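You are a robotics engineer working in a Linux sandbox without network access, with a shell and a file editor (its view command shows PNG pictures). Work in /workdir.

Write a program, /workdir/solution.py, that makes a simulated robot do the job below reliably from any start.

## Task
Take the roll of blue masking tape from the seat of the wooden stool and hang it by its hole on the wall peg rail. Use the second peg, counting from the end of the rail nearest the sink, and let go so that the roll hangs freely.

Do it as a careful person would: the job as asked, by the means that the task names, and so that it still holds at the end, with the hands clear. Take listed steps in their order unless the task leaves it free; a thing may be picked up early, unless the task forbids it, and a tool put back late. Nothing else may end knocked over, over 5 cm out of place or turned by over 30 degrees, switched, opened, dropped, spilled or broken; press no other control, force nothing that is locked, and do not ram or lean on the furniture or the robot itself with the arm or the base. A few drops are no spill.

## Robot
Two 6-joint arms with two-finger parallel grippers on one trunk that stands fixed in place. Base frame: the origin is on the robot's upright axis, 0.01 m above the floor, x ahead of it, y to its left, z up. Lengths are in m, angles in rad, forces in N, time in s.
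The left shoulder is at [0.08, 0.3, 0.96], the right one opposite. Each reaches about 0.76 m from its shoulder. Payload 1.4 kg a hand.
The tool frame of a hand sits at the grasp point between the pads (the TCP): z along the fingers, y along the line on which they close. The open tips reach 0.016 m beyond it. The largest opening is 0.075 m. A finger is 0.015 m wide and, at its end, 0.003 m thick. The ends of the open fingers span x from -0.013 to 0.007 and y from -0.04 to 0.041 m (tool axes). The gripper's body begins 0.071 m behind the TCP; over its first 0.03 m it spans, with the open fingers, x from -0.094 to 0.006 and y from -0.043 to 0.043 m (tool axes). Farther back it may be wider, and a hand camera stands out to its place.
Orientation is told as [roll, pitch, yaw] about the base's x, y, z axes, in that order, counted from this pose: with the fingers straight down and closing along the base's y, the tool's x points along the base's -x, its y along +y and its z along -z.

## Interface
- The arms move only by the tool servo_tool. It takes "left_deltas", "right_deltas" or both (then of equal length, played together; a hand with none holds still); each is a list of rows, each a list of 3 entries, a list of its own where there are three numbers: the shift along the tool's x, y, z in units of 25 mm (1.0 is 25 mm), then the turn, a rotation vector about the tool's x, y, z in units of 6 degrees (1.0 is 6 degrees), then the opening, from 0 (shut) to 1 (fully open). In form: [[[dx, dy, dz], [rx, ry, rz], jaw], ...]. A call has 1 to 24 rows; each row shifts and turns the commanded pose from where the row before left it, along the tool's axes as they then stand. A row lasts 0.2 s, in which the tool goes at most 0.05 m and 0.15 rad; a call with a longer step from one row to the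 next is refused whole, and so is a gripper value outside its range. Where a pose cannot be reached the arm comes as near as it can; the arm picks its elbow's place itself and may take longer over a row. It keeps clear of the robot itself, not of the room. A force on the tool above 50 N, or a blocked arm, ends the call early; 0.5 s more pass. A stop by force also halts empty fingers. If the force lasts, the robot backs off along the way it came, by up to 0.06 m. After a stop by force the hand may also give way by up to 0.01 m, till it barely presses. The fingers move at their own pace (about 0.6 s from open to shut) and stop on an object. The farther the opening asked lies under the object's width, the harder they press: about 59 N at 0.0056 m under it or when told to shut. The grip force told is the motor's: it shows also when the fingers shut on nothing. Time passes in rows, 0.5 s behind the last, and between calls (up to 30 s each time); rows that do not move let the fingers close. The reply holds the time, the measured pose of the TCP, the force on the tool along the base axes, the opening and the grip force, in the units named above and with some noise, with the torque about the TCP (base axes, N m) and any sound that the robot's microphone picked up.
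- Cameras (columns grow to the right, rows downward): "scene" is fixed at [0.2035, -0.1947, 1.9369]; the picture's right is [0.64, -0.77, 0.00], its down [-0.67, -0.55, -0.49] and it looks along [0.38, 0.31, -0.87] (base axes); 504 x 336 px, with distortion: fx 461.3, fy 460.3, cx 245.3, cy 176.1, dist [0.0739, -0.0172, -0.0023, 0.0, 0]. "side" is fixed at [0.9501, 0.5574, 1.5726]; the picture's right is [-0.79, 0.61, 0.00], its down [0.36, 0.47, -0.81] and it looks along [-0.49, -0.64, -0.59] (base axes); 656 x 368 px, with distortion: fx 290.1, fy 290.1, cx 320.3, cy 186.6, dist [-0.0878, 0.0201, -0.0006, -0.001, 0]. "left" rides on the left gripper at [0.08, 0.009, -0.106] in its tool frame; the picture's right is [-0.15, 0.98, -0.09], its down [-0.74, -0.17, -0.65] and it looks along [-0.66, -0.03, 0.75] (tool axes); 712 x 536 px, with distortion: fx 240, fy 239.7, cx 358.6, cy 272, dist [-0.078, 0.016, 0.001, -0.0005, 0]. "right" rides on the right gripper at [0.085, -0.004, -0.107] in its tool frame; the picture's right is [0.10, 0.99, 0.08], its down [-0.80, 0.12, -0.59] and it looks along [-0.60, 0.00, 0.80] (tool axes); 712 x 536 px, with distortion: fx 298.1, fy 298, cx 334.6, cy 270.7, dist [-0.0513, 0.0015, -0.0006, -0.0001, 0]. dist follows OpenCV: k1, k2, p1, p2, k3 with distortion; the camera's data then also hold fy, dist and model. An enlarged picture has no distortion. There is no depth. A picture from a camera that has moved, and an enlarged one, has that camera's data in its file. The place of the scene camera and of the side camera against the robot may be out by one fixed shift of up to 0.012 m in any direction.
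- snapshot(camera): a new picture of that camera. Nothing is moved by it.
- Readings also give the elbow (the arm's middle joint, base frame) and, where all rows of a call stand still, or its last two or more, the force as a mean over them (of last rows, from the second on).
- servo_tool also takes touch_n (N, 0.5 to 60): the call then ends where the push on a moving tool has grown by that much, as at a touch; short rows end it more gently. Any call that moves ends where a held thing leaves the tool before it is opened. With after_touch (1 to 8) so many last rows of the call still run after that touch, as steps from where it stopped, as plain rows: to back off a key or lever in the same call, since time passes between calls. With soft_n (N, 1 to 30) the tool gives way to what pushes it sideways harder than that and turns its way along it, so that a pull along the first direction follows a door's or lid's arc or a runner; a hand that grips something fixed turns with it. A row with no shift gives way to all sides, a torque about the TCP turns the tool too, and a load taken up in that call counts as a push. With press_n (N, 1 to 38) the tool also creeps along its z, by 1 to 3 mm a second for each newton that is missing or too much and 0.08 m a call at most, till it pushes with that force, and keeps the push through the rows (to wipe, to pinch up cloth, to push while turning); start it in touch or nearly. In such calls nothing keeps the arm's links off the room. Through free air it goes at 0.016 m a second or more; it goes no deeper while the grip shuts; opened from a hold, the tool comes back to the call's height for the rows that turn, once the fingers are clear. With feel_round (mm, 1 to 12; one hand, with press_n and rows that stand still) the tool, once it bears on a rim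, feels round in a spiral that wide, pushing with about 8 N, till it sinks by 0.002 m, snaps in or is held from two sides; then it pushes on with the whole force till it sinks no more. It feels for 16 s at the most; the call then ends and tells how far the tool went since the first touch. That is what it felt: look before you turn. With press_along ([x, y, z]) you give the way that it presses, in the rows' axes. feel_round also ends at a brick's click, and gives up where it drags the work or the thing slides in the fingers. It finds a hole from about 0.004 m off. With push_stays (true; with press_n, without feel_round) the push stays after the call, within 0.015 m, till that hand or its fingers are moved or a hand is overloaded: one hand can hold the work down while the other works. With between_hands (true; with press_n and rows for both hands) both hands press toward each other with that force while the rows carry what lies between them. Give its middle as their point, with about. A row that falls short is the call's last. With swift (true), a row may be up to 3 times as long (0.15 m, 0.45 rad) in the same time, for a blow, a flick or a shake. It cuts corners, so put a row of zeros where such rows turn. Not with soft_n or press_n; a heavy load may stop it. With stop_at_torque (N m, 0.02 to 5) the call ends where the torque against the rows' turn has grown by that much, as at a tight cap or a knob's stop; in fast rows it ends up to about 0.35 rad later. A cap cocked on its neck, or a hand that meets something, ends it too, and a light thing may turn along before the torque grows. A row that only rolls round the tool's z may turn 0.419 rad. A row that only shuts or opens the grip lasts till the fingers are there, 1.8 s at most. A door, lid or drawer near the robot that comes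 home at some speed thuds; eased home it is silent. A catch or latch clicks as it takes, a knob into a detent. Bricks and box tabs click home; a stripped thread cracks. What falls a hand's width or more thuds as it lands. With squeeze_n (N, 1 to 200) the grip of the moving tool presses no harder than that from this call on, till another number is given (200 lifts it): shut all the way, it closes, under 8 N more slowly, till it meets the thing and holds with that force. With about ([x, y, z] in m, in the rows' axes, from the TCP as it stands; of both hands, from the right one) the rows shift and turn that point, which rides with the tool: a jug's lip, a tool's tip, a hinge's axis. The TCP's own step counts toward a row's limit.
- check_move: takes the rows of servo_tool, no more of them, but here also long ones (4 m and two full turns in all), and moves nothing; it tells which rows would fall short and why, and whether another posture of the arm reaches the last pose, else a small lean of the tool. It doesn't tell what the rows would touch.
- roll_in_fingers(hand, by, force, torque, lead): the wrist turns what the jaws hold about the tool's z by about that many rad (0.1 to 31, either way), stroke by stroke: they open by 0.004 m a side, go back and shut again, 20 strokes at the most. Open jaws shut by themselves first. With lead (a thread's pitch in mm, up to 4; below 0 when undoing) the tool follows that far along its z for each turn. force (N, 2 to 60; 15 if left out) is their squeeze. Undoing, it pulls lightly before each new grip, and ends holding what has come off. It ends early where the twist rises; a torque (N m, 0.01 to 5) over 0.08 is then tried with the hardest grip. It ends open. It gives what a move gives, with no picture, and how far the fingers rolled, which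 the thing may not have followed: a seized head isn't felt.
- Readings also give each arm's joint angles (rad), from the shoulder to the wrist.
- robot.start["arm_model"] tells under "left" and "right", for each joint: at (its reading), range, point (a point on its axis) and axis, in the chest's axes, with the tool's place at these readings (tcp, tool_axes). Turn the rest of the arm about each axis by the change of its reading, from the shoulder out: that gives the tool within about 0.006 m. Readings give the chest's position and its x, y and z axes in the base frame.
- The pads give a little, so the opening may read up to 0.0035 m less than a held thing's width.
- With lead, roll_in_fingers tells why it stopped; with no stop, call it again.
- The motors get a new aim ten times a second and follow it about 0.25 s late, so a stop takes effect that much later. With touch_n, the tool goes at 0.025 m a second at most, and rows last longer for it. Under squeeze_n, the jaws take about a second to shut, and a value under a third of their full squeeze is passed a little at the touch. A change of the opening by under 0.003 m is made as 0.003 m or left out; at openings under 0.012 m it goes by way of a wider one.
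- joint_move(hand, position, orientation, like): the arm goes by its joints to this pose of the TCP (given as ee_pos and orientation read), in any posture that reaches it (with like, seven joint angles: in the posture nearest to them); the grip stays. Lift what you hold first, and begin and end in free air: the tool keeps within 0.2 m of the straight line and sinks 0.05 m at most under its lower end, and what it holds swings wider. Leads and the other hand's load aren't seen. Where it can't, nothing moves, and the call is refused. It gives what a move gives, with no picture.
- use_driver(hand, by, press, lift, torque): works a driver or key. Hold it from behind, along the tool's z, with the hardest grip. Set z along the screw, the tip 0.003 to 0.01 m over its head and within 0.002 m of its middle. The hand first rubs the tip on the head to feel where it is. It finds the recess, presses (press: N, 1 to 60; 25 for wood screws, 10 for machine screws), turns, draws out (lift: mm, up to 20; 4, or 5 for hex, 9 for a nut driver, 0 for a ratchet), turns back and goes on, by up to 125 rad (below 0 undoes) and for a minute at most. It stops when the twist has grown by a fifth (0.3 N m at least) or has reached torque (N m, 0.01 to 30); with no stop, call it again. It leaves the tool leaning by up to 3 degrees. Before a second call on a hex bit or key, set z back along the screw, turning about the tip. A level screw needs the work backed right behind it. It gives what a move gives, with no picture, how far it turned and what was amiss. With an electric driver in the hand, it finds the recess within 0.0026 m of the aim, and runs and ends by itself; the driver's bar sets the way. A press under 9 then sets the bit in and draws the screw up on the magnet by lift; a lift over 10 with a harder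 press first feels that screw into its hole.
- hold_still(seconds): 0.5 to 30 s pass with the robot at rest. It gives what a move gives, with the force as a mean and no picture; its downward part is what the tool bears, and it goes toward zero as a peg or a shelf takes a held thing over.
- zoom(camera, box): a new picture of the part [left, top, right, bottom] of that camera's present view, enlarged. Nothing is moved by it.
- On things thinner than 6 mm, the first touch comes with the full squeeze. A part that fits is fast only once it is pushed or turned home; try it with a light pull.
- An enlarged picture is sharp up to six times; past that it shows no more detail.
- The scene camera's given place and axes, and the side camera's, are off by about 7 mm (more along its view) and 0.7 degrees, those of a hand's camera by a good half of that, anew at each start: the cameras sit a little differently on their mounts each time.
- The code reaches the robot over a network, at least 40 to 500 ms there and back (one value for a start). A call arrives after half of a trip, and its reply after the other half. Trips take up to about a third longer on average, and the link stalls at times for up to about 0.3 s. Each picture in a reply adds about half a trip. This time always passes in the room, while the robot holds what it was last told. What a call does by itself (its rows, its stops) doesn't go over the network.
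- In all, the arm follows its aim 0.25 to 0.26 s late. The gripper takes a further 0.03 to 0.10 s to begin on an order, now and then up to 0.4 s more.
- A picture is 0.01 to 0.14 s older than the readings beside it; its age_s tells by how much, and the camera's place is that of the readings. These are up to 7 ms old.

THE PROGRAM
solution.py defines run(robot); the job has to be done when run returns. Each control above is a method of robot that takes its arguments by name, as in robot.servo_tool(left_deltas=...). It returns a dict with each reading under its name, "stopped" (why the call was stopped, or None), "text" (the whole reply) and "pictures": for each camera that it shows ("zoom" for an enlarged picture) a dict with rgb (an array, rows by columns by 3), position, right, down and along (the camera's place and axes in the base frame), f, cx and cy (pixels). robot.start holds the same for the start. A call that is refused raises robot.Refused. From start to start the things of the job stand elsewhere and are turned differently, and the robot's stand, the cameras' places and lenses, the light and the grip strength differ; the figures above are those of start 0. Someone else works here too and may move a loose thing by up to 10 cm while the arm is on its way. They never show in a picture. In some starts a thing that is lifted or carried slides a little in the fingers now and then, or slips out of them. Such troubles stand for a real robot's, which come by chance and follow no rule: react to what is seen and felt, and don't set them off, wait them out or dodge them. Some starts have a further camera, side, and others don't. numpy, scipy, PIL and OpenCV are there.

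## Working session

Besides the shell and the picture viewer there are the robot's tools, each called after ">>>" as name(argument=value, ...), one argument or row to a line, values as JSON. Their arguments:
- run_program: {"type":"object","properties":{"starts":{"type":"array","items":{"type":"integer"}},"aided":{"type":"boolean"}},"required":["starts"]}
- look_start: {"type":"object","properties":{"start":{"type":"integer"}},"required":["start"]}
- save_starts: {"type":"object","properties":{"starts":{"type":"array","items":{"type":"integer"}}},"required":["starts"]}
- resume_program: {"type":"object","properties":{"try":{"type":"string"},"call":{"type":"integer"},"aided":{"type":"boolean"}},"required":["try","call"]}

Start 0 reads:
time_s: 0.0
left_ee_pos: [0.3974, 0.3032, 0.8846]
left_orientation: [0.007, -0.001, 0.0]
left_contact_force: [0.4, 0.3, -0.1]
left_ft_torque: [0.01, -0.02, 0.0]
left_gripper_width: 0.075
left_grip_force: 0.0
left_joint angles: [-0.005, 0.466, 0.0, 1.628, 1.044, 1.578, -0.005]
left_elbow: [0.1989, 0.3008, 1.196]
right_ee_pos: [0.3042, -0.3027, 0.8841]
right_orientation: [-0.007, 0.007, 0.0]
right_contact_force: [-0.5, -0.3, -0.3]
right_ft_torque: [-0.02, 0.01, 0.01]
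right_gripper_width: 0.075
right_grip_force: 0.0
right_joint angles: [-0.005, 0.141, 0.0, 2.066, 0.941, 1.578, -0.005]
right_elbow: [0.1168, -0.3, 1.2211]
chest position: [0.0001, 0.0001, 0.9599]
chest axes: [[1.0, 0.0, 0.0], [0.0, 1.0, 0.0], [0.0, 0.0, 1.0]]
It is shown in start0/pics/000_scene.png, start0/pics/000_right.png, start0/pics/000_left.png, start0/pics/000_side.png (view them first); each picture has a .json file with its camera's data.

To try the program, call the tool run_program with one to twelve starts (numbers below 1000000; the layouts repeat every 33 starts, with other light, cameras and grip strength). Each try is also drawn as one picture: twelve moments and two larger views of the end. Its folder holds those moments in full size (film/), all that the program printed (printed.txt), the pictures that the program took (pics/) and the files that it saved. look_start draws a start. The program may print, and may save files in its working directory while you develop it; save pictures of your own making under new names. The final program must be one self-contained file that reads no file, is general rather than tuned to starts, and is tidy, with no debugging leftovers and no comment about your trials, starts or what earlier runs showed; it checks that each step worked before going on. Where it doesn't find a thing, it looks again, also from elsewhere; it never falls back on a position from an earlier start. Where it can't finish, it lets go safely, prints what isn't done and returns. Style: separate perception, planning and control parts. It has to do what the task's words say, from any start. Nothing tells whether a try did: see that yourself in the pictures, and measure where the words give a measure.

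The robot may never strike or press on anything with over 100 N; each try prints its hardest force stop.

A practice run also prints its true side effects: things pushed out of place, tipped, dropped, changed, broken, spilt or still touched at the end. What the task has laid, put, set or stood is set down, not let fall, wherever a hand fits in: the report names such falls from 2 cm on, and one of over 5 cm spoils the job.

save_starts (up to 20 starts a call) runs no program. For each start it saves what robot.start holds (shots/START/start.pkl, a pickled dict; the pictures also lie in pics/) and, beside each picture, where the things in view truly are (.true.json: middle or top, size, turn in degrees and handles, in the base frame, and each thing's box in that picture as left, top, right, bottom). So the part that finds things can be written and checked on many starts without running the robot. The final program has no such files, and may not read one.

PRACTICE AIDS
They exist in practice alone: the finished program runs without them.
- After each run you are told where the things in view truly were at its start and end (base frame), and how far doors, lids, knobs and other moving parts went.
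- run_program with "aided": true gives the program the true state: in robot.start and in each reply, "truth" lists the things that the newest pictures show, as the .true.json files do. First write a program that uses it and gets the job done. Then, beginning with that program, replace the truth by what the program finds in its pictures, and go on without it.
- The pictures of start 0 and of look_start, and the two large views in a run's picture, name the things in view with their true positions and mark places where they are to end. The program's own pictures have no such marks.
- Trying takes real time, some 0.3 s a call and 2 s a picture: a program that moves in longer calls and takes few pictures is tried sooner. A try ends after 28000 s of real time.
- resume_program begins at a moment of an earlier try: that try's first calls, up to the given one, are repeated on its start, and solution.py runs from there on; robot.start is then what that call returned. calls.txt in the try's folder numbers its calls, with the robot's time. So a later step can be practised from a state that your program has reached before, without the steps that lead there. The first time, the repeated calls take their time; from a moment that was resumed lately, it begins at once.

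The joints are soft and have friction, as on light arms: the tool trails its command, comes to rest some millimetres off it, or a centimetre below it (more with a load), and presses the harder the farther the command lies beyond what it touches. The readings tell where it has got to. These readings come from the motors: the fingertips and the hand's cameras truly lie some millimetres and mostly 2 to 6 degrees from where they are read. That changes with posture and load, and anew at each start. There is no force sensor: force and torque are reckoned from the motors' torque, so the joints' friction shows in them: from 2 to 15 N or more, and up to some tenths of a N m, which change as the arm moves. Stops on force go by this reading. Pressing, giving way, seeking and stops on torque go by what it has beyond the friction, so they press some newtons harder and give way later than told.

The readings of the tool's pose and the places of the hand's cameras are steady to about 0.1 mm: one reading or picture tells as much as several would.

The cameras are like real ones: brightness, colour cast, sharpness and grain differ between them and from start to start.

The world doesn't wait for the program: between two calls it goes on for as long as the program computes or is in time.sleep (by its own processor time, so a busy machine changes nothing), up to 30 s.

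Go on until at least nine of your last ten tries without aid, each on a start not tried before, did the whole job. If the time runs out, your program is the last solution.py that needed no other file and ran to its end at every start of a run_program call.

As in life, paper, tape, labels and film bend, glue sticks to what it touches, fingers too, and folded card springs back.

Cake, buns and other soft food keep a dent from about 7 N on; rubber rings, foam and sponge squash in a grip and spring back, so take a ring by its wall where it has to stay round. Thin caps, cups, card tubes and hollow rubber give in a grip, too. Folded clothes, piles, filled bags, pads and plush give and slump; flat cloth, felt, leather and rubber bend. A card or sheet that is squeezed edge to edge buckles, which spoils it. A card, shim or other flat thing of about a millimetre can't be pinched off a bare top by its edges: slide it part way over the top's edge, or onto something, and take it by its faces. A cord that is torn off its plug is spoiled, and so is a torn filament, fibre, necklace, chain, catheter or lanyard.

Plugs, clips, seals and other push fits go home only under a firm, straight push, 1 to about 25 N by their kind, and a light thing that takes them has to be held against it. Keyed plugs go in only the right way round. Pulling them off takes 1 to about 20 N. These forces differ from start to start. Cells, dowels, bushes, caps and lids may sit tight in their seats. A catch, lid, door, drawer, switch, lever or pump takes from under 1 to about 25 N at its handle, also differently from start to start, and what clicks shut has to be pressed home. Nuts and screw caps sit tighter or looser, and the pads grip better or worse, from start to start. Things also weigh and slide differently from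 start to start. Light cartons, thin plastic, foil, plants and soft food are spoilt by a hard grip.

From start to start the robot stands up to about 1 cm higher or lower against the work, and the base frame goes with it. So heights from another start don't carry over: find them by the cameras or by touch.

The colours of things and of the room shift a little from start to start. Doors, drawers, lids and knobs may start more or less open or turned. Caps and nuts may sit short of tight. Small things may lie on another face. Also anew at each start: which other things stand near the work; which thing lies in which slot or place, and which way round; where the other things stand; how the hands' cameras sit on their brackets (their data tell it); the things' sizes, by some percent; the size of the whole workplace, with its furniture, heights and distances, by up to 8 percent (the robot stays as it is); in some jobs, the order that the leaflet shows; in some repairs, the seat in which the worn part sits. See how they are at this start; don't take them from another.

```bash
cd /workdir; ls -laR . | head -50; cat start0/pics/*.json; nproc; python3 -c "import cv2, numpy, scipy; print(cv2.__version__, numpy.__version__, scipy.__version__)"
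```

```text
.:
total 16
drwxr-xr-x  4 agent agent 4096 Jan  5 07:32 .
drwxr-xr-x 22 root  root  4096 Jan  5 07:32 ..
drwxr-xr-x  2 agent agent 4096 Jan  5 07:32 pics
drwxr-xr-x  3 agent agent 4096 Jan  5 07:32 start0

./pics:
total 8
drwxr-xr-x 2 agent agent 4096 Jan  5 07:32 .
drwxr-xr-x 4 agent agent 4096 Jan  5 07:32 ..

./start0:
total 12
drwxr-xr-x 3 agent agent 4096 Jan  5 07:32 .
drwxr-xr-x 4 agent agent 4096 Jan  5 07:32 ..
drwxr-xr-x 2 agent agent 4096 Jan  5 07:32 pics

./start0/pics:
total 1588
drwxr-xr-x 2 agent agent   4096 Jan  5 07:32 .
drwxr-xr-x 3 agent agent   4096 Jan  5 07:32 ..
-rw-r--r-- 1 agent agent    274 Jan  1  1970 000_left.json
-rw-r--r-- 1 agent agent 559090 Jan  1  1970 000_left.png
-rw-r--r-- 1 agent agent    277 Jan  1  1970 000_right.json
-rw-r--r-- 1 agent agent 416928 Jan  1  1970 000_right.png
-rw-r--r-- 1 agent agent    273 Jan  1  1970 000_scene.json
-rw-r--r-- 1 agent agent 249422 Jan  1  1970 000_scene.png
-rw-r--r-- 1 agent agent    277 Jan  1  1970 000_side.json
-rw-r--r-- 1 agent agent 370357 Jan  1  1970 000_side.png
{"position": [0.3172, 0.3116, 0.991], "right": [0.1515, 0.9837, 0.0966], "down": [0.7384, -0.1777, 0.6506], "along": [0.6571, -0.0272, -0.7533], "f": 240.0, "cx": 358.6, "cy": 272.0, "fy": 239.7, "dist": [-0.078, 0.016, 0.001, -0.0005, 0], "model": "radial", "age_s": 0.043}{"position": [0.2193, -0.3057, 0.9911], "right": [-0.098, 0.9917, -0.0821], "down": [0.8, 0.1276, 0.5862], "along": [0.5919, -0.0082, -0.8059], "f": 298.1, "cx": 334.6, "cy": 270.7, "fy": 298.0, "dist": [-0.0513, 0.0015, -0.0006, -0.0001, 0], "model": "radial", "age_s": 0.031}{"position": [0.2035, -0.1947, 1.9369], "right": [0.6356, -0.772, 0.0], "down": [-0.6734, -0.5544, -0.489], "along": [0.3775, 0.3108, -0.8723], "f": 461.3, "cx": 245.3, "cy":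 176.1, "fy": 460.3, "dist": [0.0739, -0.0172, -0.0023, 0.0, 0], "model": "radial", "age_s": 0.028}{"position": [0.9501, 0.5574, 1.5726], "right": [-0.7938, 0.6082, 0.0], "down": [0.3574, 0.4665, -0.8091], "along": [-0.4921, -0.6423, -0.5876], "f": 290.1, "cx": 320.3, "cy": 186.6, "fy": 290.1, "dist": [-0.0878, 0.0201, -0.0006, -0.001, 0], "model": "radial", "age_s": 0.019}2
4.12.0 2.3.5 1.16.1
```

View /workdir/start0/pics/000_scene.png

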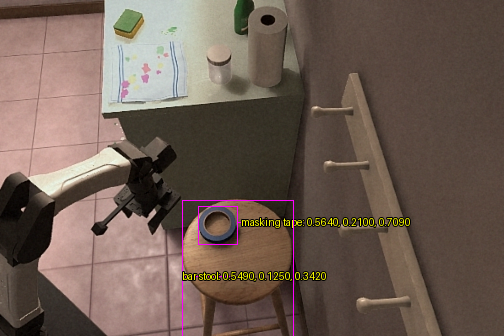

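View /workdir/start0/pics/000_right.png

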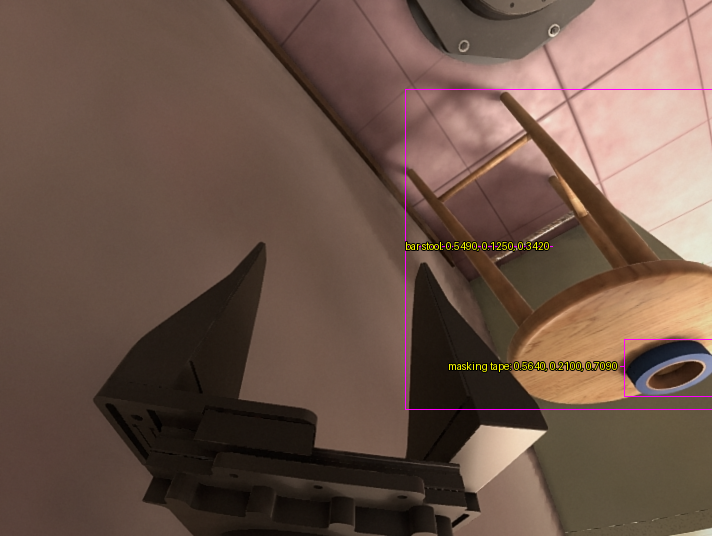

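View /workdir/start0/pics/000_left.png

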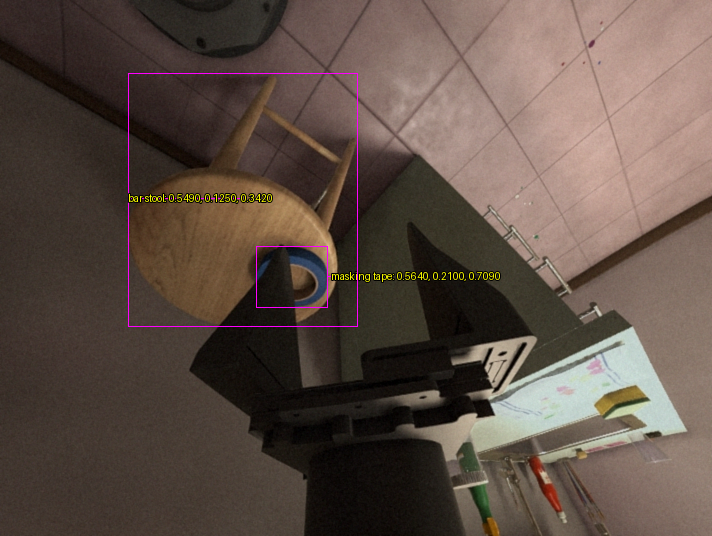

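View /workdir/start0/pics/000_side.png

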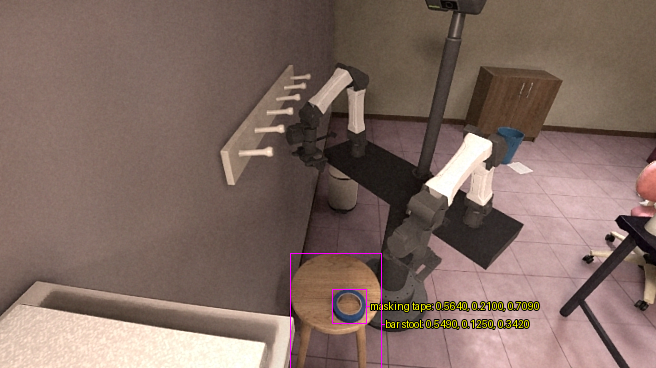

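>>> save_starts(
  starts=[0,1,2,3,4,5,6,7,8,9,10,11,12,13,14,15,16,17,18,19],
)

```text
shots/0: start.pkl, pics/000_scene.true.json, pics/000_right.true.json, pics/000_left.true.json, pics/000_side.true.json
shots/1: start.pkl, pics/000_scene.true.json, pics/000_right.true.json, pics/000_left.true.json, pics/000_side.true.json
shots/2: start.pkl, pics/000_scene.true.json, pics/000_right.true.json, pics/000_left.true.json, pics/000_side.true.json
shots/3: start.pkl, pics/000_scene.true.json, pics/000_right.true.json, pics/000_left.true.json, pics/000_side.true.json
shots/4: start.pkl, pics/000_scene.true.json, pics/000_right.true.json, pics/000_left.true.json, pics/000_side.true.json
shots/5: start.pkl, pics/000_scene.true.json, pics/000_right.true.json, pics/000_left.true.json, pics/000_side.true.json
shots/6: start.pkl, pics/000_scene.true.json, pics/000_right.true.json, pics/000_left.true.json, pics/000_side.true.json
shots/7: start.pkl, pics/000_scene.true.json, pics/000_right.true.json, pics/000_left.true.json, pics/000_side.true.json
shots/8: start.pkl, pics/000_scene.true.json, pics/000_right.true.json, pics/000_left.true.json, pics/000_side.true.json
shots/9: start.pkl, pics/000_scene.true.json, pics/000_right.true.json, pics/000_left.true.json, pics/000_side.true.json
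shots/10: start.pkl, pics/000_scene.true.json, pics/000_right.true.json, pics/000_left.true.json, pics/000_side.true.json
shots/11: start.pkl, pics/000_scene.true.json, pics/000_right.true.json, pics/000_left.true.json, pics/000_side.true.json
shots/12: start.pkl, pics/000_scene.true.json, pics/000_right.true.json, pics/000_left.true.json, pics/000_side.true.json
shots/13: start.pkl, pics/000_scene.true.json, pics/000_right.true.json, pics/000_left.true.json, pics/000_side.true.json
shots/14: start.pkl, pics/000_scene.true.json, pics/000_right.true.json, pics/000_left.true.json, pics/000_side.true.json
shots/15: start.pkl, pics/000_scene.true.json, pics/000_right.true.json, pics/000_left.true.json, pics/000_side.true.json
shots/16: start.pkl, pics/000_scene.true.json, pics/000_right.true.json, pics/000_left.true.json, pics/000_side.true.json
shots/17: start.pkl, pics/000_scene.true.json, pics/000_right.true.json, pics/000_left.true.json, pics/000_side.true.json
shots/18: start.pkl, pics/000_scene.true.json, pics/000_right.true.json, pics/000_left.true.json, pics/000_side.true.json
shots/19: start.pkl, pics/000_scene.true.json, pics/000_right.true.json, pics/000_left.true.json, pics/000_side.true.json
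```

>>> save_starts(
  starts=[20,21,22,23,24,25,26,27,28,29,30,31,32],
)

```text
shots/20: start.pkl, pics/000_scene.true.json, pics/000_right.true.json, pics/000_left.true.json, pics/000_side.true.json
shots/21: start.pkl, pics/000_scene.true.json, pics/000_right.true.json, pics/000_left.true.json, pics/000_side.true.json
shots/22: start.pkl, pics/000_scene.true.json, pics/000_right.true.json, pics/000_left.true.json, pics/000_side.true.json
shots/23: start.pkl, pics/000_scene.true.json, pics/000_right.true.json, pics/000_left.true.json, pics/000_side.true.json
shots/24: start.pkl, pics/000_scene.true.json, pics/000_right.true.json, pics/000_left.true.json, pics/000_side.true.json
shots/25: start.pkl, pics/000_scene.true.json, pics/000_right.true.json, pics/000_left.true.json, pics/000_side.true.json
shots/26: start.pkl, pics/000_scene.true.json, pics/000_right.true.json, pics/000_left.true.json, pics/000_side.true.json
shots/27: start.pkl, pics/000_scene.true.json, pics/000_right.true.json, pics/000_left.true.json, pics/000_side.true.json
shots/28: start.pkl, pics/000_scene.true.json, pics/000_right.true.json, pics/000_left.true.json, pics/000_side.true.json
shots/29: start.pkl, pics/000_scene.true.json, pics/000_right.true.json, pics/000_left.true.json, pics/000_side.true.json
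shots/30: start.pkl, pics/000_scene.true.json, pics/000_right.true.json, pics/000_left.true.json, pics/000_side.true.json
shots/31: start.pkl, pics/000_scene.true.json, pics/000_right.true.json, pics/000_left.true.json, pics/000_side.true.json
shots/32: start.pkl, pics/000_scene.true.json, pics/000_right.true.json, pics/000_left.true.json, pics/000_side.true.json
```

```bash
cd /workdir; ls shots/1/pics; cat shots/0/pics/*.true.json; python3 -c "
import pickle, numpy as np
d=pickle.load(open('shots/0/start.pkl','rb'))
for k,v in d.items():
    if k=='pictures':
        for c,p in v.items(): print(c,{a:(b if a!='rgb' else b.shape) for a,b in p.items()})
    else: print(k,repr(v))
"

```

```text
000_left.json
000_left.png
000_left.true.json
000_right.json
000_right.png
000_right.true.json
000_scene.json
000_scene.png
000_scene.true.json
000_side.json
000_side.png
000_side.true.json
{"time_s": 0.0, "things": [{"name": "masking tape", "centre": [0.564, 0.21, 0.709], "size": [0.107, 0.107, 0.024], "yaw": 33.0, "tilt": 0, "foot_top_z": [0.697, 0.721], "box": [256, 246, 327, 307]}, {"name": "second peg rail hook", "top": [0.638, -0.069, 1.246], "size": [0.008, 0.014], "yaw": -134.0}, {"name": "bar stool", "centre": [0.549, 0.125, 0.342], "size": [0.361, 0.361, 0.709], "yaw": 139.0, "tilt": 0, "foot_top_z": [-0.012, 0.697], "box": [128, 73, 357, 326]}]}{"time_s": 0.0, "things": [{"name": "masking tape", "centre": [0.564, 0.21, 0.709], "size": [0.107, 0.107, 0.024], "yaw": 33.0, "tilt": 0, "foot_top_z": [0.697, 0.721], "box": [624, 339, 718, 396]}, {"name": "second peg rail hook", "top": [0.638, -0.069, 1.246], "size": [0.008, 0.014], "yaw": -134.0}, {"name": "bar stool", "centre": [0.549, 0.125, 0.342], "size": [0.361, 0.361, 0.709], "yaw": 139.0, "tilt": 0, "foot_top_z": [-0.012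, 0.697], "box": [405, 89, 732, 409]}]}{"time_s": 0.0, "things": [{"name": "masking tape", "centre": [0.564, 0.21, 0.709], "size": [0.107, 0.107, 0.024], "yaw": 33.0, "tilt": 0, "foot_top_z": [0.697, 0.721], "box": [198, 206, 237, 244]}, {"name": "second peg rail hook", "top": [0.638, -0.069, 1.246], "size": [0.008, 0.014], "yaw": -134.0}, {"name": "bar stool", "centre": [0.549, 0.125, 0.342], "size": [0.361, 0.361, 0.709], "yaw": 139.0, "tilt": 0, "foot_top_z": [-0.012, 0.697], "box": [182, 200, 293, 352]}]}{"time_s": 0.0, "things": [{"name": "masking tape", "centre": [0.564, 0.21, 0.709], "size": [0.107, 0.107, 0.024], "yaw": 33.0, "tilt": 0, "foot_top_z": [0.697, 0.721], "box": [332, 289, 366, 323]}, {"name": "second peg rail hook", "top": [0.638, -0.069, 1.246], "size": [0.008, 0.014], "yaw": -134.0}, {"name": "bar stool", "centre": [0.549, 0.125, 0.342], "size": [0.361, 0.361, 0.709], "yaw": 139.0, "tilt": 0, "foot_top_z": [-0.012, 0.697], "box": [290, 253, 381, 390]}]}stopped None
text 'time_s: 0.0\nleft_ee_pos: [0.3974, 0.3032, 0.8846]\nleft_orientation: [0.007, -0.001, 0.0]\nleft_contact_force: [0.4, 0.3, -0.1]\nleft_ft_torque: [0.01, -0.02, 0.0]\nleft_gripper_width: 0.075\nleft_grip_force: 0.0\nleft_joint angles: [-0.005, 0.466, 0.0, 1.628, 1.044, 1.578, -0.005]\nleft_elbow: [0.1989, 0.3008, 1.196]\nright_ee_pos: [0.3042, -0.3027, 0.8841]\nright_orientation: [-0.007, 0.007, 0.0]\nright_contact_force: [-0.5, -0.3, -0.3]\nright_ft_torque: [-0.02, 0.01, 0.01]\nright_gripper_width: 0.075\nright_grip_force: 0.0\nright_joint angles: [-0.005, 0.141, 0.0, 2.066, 0.941, 1.578, -0.005]\nright_elbow: [0.1168, -0.3, 1.2211]\nchest position: [0.0001, 0.0001, 0.9599]\nchest axes: [[1.0, 0.0, 0.0], [0.0, 1.0, 0.0], [0.0, 0.0, 1.0]]'
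time_s 0.0
left_ee_pos [0.3974, 0.3032, 0.8846]
left_orientation [0.007, -0.001, 0.0]
left_contact_force [0.4, 0.3, -0.1]
left_ft_torque [0.01, -0.02, 0.0]
left_gripper_width 0.075
left_grip_force 0.0
left_joint angles [-0.005, 0.466, 0.0, 1.628, 1.044, 1.578, -0.005]
left_elbow [0.1989, 0.3008, 1.196]
right_ee_pos [0.3042, -0.3027, 0.8841]
right_orientation [-0.007, 0.007, 0.0]
right_contact_force [-0.5, -0.3, -0.3]
right_ft_torque [-0.02, 0.01, 0.01]
right_gripper_width 0.075
right_grip_force 0.0
right_joint angles [-0.005, 0.141, 0.0, 2.066, 0.941, 1.578, -0.005]
right_elbow [0.1168, -0.3, 1.2211]
chest position [0.0001, 0.0001, 0.9599]
chest axes [[1.0, 0.0, 0.0], [0.0, 1.0, 0.0], [0.0, 0.0, 1.0]]
scene {'position': array([ 0.2035, -0.1947,  1.9369]), 'right': array([ 0.6356, -0.772 ,  0.    ]), 'down': array([-0.6734, -0.5544, -0.489 ]), 'along': array([ 0.3775,  0.3108, -0.8723]), 'f': 461.3, 'cx': 245.3, 'cy': 176.1, 'fy': 460.3, 'dist': array([ 0.0739, -0.0172, -0.0023,  0.    ,  0.    ]), 'model': 'radial', 'age_s': 0.028, 'rgb': (336, 504, 3)}
right {'position': array([ 0.2193, -0.3057,  0.9911]), 'right': array([-0.098 ,  0.9917, -0.0821]), 'down': array([0.8   , 0.1276, 0.5862]), 'along': array([ 0.5919, -0.0082, -0.8059]), 'f': 298.1, 'cx': 334.6, 'cy': 270.7, 'fy': 298.0, 'dist': array([-0.0513,  0.0015, -0.0006, -0.0001,  0.    ]), 'model': 'radial', 'age_s': 0.031, 'rgb': (536, 712, 3)}
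left {'position': array([0.3172, 0.3116, 0.991 ]), 'right': array([0.1515, 0.9837, 0.0966]), 'down': array([ 0.7384, -0.1777,  0.6506]), 'along': array([ 0.6571, -0.0272, -0.7533]), 'f': 240.0, 'cx': 358.6, 'cy': 272.0, 'fy': 239.7, 'dist': array([-0.078 ,  0.016 ,  0.001 , -0.0005,  0.    ]), 'model': 'radial', 'age_s': 0.043, 'rgb': (536, 712, 3)}
side {'position': array([0.9501, 0.5574, 1.5726]), 'right': array([-0.7938,  0.6082,  0.    ]), 'down': array([ 0.3574,  0.4665, -0.8091]), 'along': array([-0.4921, -0.6423, -0.5876]), 'f': 290.1, 'cx': 320.3, 'cy': 186.6, 'fy': 290.1, 'dist': array([-0.0878,  0.0201, -0.0006, -0.001 ,  0.    ]), 'model': 'radial', 'age_s': 0.019, 'rgb': (368, 656, 3)}
arm_model {'left': {'at': [-0.00541, 0.46618, 0.0, 1.62926, 1.04423, 1.57778, -0.00489], 'range': [[-2.58309, 3.01942], [-1.53589, 2.05949], [0.0, 0.0], [0.03491, 3.05433], [-1.53589, 1.53589], [0.03491, 3.10669], [-2.05949, 2.05949]], 'point': [[0.06, 0.3, -0.0409], [0.08, 0.3001, 0.0], [0.08, 0.3001, 0.0], [0.1987, 0.3007, 0.2358], [0.4408, 0.3021, 0.165], [0.4804, 0.3023, 0.0911], [0.441, 0.3023, 0.0557]], 'axis': [[0.0, 0.0, -1.0], [-0.0055, 1.0, 0.0], [0.0, 0.0, 0.0], [-0.0055, 1.0, 0.0], [-0.0055, 1.0, 0.0], [1.0, 0.0055, 0.002], [-0.002, -0.007, 1.0]], 'slides': [False, False, False, False, False, False, False], 'tcp': [0.3973, 0.3032, -0.0753], 'tool_axes': [[-1.0, -0.0007, -0.002], [-0.0007, 1.0, 0.007], [0.002, 0.007, -1.0]]}, 'right': {'at': [-0.00489, 0.1405, 0.0, 2.06734, 0.94021, 1.57743, -0.00506], 'range': [[-2.58309, 3.01942], [-1.53589, 2.05949], [0.0, 0.0], [0.03491, 3.05433], [-1.53589, 1.53589], [0.03491, 3.10669], [-2.05949, 2.05949]], 'point': [[0.06, -0.3, -0.0409], [0.08, -0.3001, 0.0], [0.08, -0.3001, 0.0], [0.117, -0.3003, 0.2614], [0.3496, -0.3014, 0.1639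], [0.3886, -0.3016, 0.0896], [0.3489, -0.3017, 0.0546]], 'axis': [[0.0, 0.0, 1.0], [0.005, 1.0, 0.0], [0.0, 0.0, 0.0], [0.005, 1.0, 0.0], [0.005, 1.0, 0.0], [-1.0, 0.005, 0.0065], [-0.0065, -0.0065, -1.0]], 'slides': [False, False, False, False, False, False, False], 'tcp': [0.3041, -0.3025, -0.0761], 'tool_axes': [[-1.0, -0.0001, 0.0065], [-0.0002, 1.0, -0.0065], [-0.0065, -0.0065, -1.0]]}}
```

```bash
cd /workdir; mkdir -p dev; cat > dev/sheet.py <<'E'
import pickle, numpy as np, cv2, sys
def sheet(ims, cols, w=None):
    if w: ims=[cv2.resize(i,(w,int(i.shape[0]*w/i.shape[1])),interpolation=cv2.INTER_AREA if w<i.shape[1] else cv2.INTER_CUBIC) for i in ims]
    H=max(i.shape[0] for i in ims); W=max(i.shape[1] for i in ims)
    rows=(len(ims)+cols-1)//cols
    o=np.zeros((rows*H,cols*W,3),np.uint8)
    for k,i in enumerate(ims):
        o[k//cols*H:k//cols*H+i.shape[0],k%cols*W:k%cols*W+i.shape[1]]=i
    return o
if __name__=='__main__':
  for cam in ['scene','side','left','right']:
    ims=[]
    for s in range(33):
        d=pickle.load(open(f'shots/{s}/start.pkl','rb'))
        if cam not in d['pictures']: continue
        p=d['pictures'][cam]
        im=np.ascontiguousarray(np.array(p['rgb'])[:,:,::-1]); cv2.putText(im,str(s),(5,25),0,0.9,(0,255,255),2)
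        ims.append(im)
        if cam=='scene': print(s,p['position'],p['along'],p['f'],im.shape,d['left_ee_pos'],d['right_ee_pos'])
    for k in range(3):
        cv2.imwrite(f'dev/{cam}{k}.png',sheet(ims[k*12:k*12+12],4,500))
E
python3 dev/sheet.py
```

```text
0 [ 0.2035 -0.1947  1.9369] [ 0.3775  0.3108 -0.8723] 461.3 (336, 504, 3) [0.3974, 0.3032, 0.8846] [0.3042, -0.3027, 0.8841]
1 [ 0.287  -0.1327  2.0681] [ 0.2851  0.1296 -0.9497] 452.2 (336, 504, 3) [0.397, 0.2971, 0.8847] [0.3931, -0.2997, 0.8841]
2 [ 0.2931 -0.0356  2.0504] [ 0.215   0.1446 -0.9658] 465.9 (336, 504, 3) [0.397, 0.2997, 0.8853] [0.3018, -0.2456, 0.885]
3 [0.1149 0.0463 1.9925] [ 0.3908 -0.0376 -0.9197] 363.8 (336, 504, 3) [0.3936, 0.2996, 0.8922] [0.3, -0.2455, 0.8844]
4 [0.3994 0.1094 1.9657] [ 0.0226 -0.1336 -0.9908] 447.7 (336, 504, 3) [0.3963, 0.3001, 0.8847] [0.2995, -0.2461, 0.8842]
5 [0.1002 0.0932 1.8912] [ 0.4747 -0.1606 -0.8654] 413.0 (336, 504, 3) [0.3975, 0.2991, 0.8854] [0.3068, -0.2977, 0.8844]
6 [0.1666 0.1436 1.9641] [ 0.3384 -0.198  -0.9199] 451.9 (336, 504, 3) [0.3974, 0.2991, 0.8844] [0.2996, -0.2462, 0.8843]
7 [0.2872 0.333  2.2394] [ 0.1631 -0.0927 -0.9822] 447.7 (336, 504, 3) [0.189, 0.6281, 0.8919] [0.3988, -0.3004, 0.8843]
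8 [ 0.1981 -0.0467  1.9508] [ 0.2948  0.1198 -0.948 ] 433.3 (336, 504, 3) [0.398, 0.3023, 0.885] [0.2997, -0.2443, 0.8843]
9 [0.196  0.0828 1.9287] [ 0.3316 -0.112  -0.9367] 448.8 (336, 504, 3) [0.3972, 0.3013, 0.8842] [0.2999, -0.2438, 0.8845]
10 [0.1567 0.0979 1.8927] [ 0.4139 -0.0966 -0.9052] 448.4 (336, 504, 3) [0.397, 0.2971, 0.8865] [0.3848, -0.2222, 0.8856]
11 [0.3067 0.0429 1.9224] [ 0.1309 -0.1122 -0.985 ] 456.7 (336, 504, 3) [0.3998, 0.2994, 0.9] [0.3014, -0.2392, 1.1504]
12 [ 0.1281 -0.075   2.0524] [ 0.4018  0.0971 -0.9106] 391.3 (336, 504, 3) [0.398, 0.3005, 0.8849] [0.3065, -0.298, 0.8843]
13 [ 0.2006 -0.1263  1.9338] [ 0.2945  0.1927 -0.936 ] 373.1 (336, 504, 3) [0.3964, 0.3009, 0.8851] [0.2998, -0.2455, 0.8843]
14 [ 0.1498 -0.0674  1.8816] [ 0.3313  0.1334 -0.934 ] 444.9 (336, 504, 3) [0.3991, 0.3011, 0.8847] [0.2993, -0.2468, 0.8842]
15 [0.6735 0.3026 1.9079] [-0.204  -0.352  -0.9135] 381.9 (336, 504, 3) [0.3972, 0.3012, 0.8859] [0.386, -0.2249, 0.8855]
16 [ 0.2377 -0.0321  2.1087] [ 0.3586 -0.0651 -0.9312] 461.9 (336, 504, 3) [0.3973, 0.2971, 0.8851] [0.3973, -0.2989, 0.8845]
17 [0.6322 0.1975 2.0837] [-0.1283 -0.1718 -0.9767] 456.7 (336, 504, 3) [0.3956, 0.2981, 0.8884] [0.3065, -0.2998, 0.8844]
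18 [0.3138 0.3348 1.8746] [ 0.1692 -0.4314 -0.8861] 447.7 (336, 504, 3) [0.3975, 0.2975, 0.8881] [0.3868, -0.2232, 0.8865]
19 [0.1747 0.0227 1.9105] [ 0.3568 -0.002  -0.9342] 437.7 (336, 504, 3) [0.3972, 0.3034, 0.8854] [0.3004, -0.2459, 0.8846]
20 [0.2833 0.0641 1.8784] [ 0.2374  0.003  -0.9714] 431.8 (336, 504, 3) [0.3972, 0.3028, 0.8864] [0.3873, -0.2189, 0.8855]
21 [ 0.1995 -0.096   2.0752] [ 0.2759  0.1379 -0.9513] 420.6 (336, 504, 3) [0.3966, 0.2972, 0.885] [0.3071, -0.2971, 0.8845]
22 [ 0.5869 -0.063   2.2092] [-0.0756 -0.312  -0.9471] 447.7 (336, 504, 3) [0.3973, 0.298, 0.8853] [0.3978, -0.2975, 0.8841]
23 [ 0.3475 -0.1101  2.144 ] [ 0.2136 -0.0081 -0.9769] 447.7 (336, 504, 3) [0.3983, 0.2973, 0.886] [0.3976, -0.2987, 0.8842]
24 [ 0.3169 -0.1055  2.1718] [ 0.2011 -0.1174 -0.9725] 372.8 (336, 504, 3) [0.3976, 0.2981, 0.8849] [0.3979, -0.2983, 0.8842]
25 [0.4889 0.27   2.0535] [-0.0031 -0.2902 -0.957 ] 447.7 (336, 504, 3) [0.3961, 0.2975, 0.8876] [0.3057, -0.2996, 0.8841]
26 [ 0.3096 -0.1616  2.0465] [ 0.2435  0.1673 -0.9554] 447.7 (336, 504, 3) [0.3977, 0.3016, 0.8848] [0.3047, -0.2998, 0.8841]
27 [ 0.2664 -0.0823  2.0745] [ 0.2914  0.084  -0.9529] 456.7 (336, 504, 3) [0.3963, 0.2977, 0.8854] [0.3969, -0.2988, 0.8842]
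28 [ 0.0833 -0.0209  2.0275] [ 0.4672  0.0623 -0.882 ] 402.1 (336, 504, 3) [0.397, 0.2991, 0.8852] [0.2997, -0.2462, 0.8842]
29 [0.3081 0.1733 1.9678] [ 0.1405 -0.1785 -0.9739] 443.3 (336, 504, 3) [0.3998, 0.3013, 0.8852] [0.2988, -0.2448, 0.8842]
30 [0.2105 0.0279 1.8965] [ 0.3468 -0.0713 -0.9352] 438.4 (336, 504, 3) [0.3968, 0.3, 0.8857] [0.3083, -0.3021, 0.8846]
31 [ 0.103  -0.0433  2.2885] [ 0.0776 -0.2527 -0.9644] 280.6 (336, 504, 3) [0.3973, 0.2984, 0.8847] [0.3952, -0.2998, 0.8842]
32 [ 0.3902 -0.1127  2.0758] [ 0.0303  0.092  -0.9953] 443.3 (336, 504, 3) [0.3938, 0.2993, 0.8889] [0.302, -0.2462, 1.1486]
```

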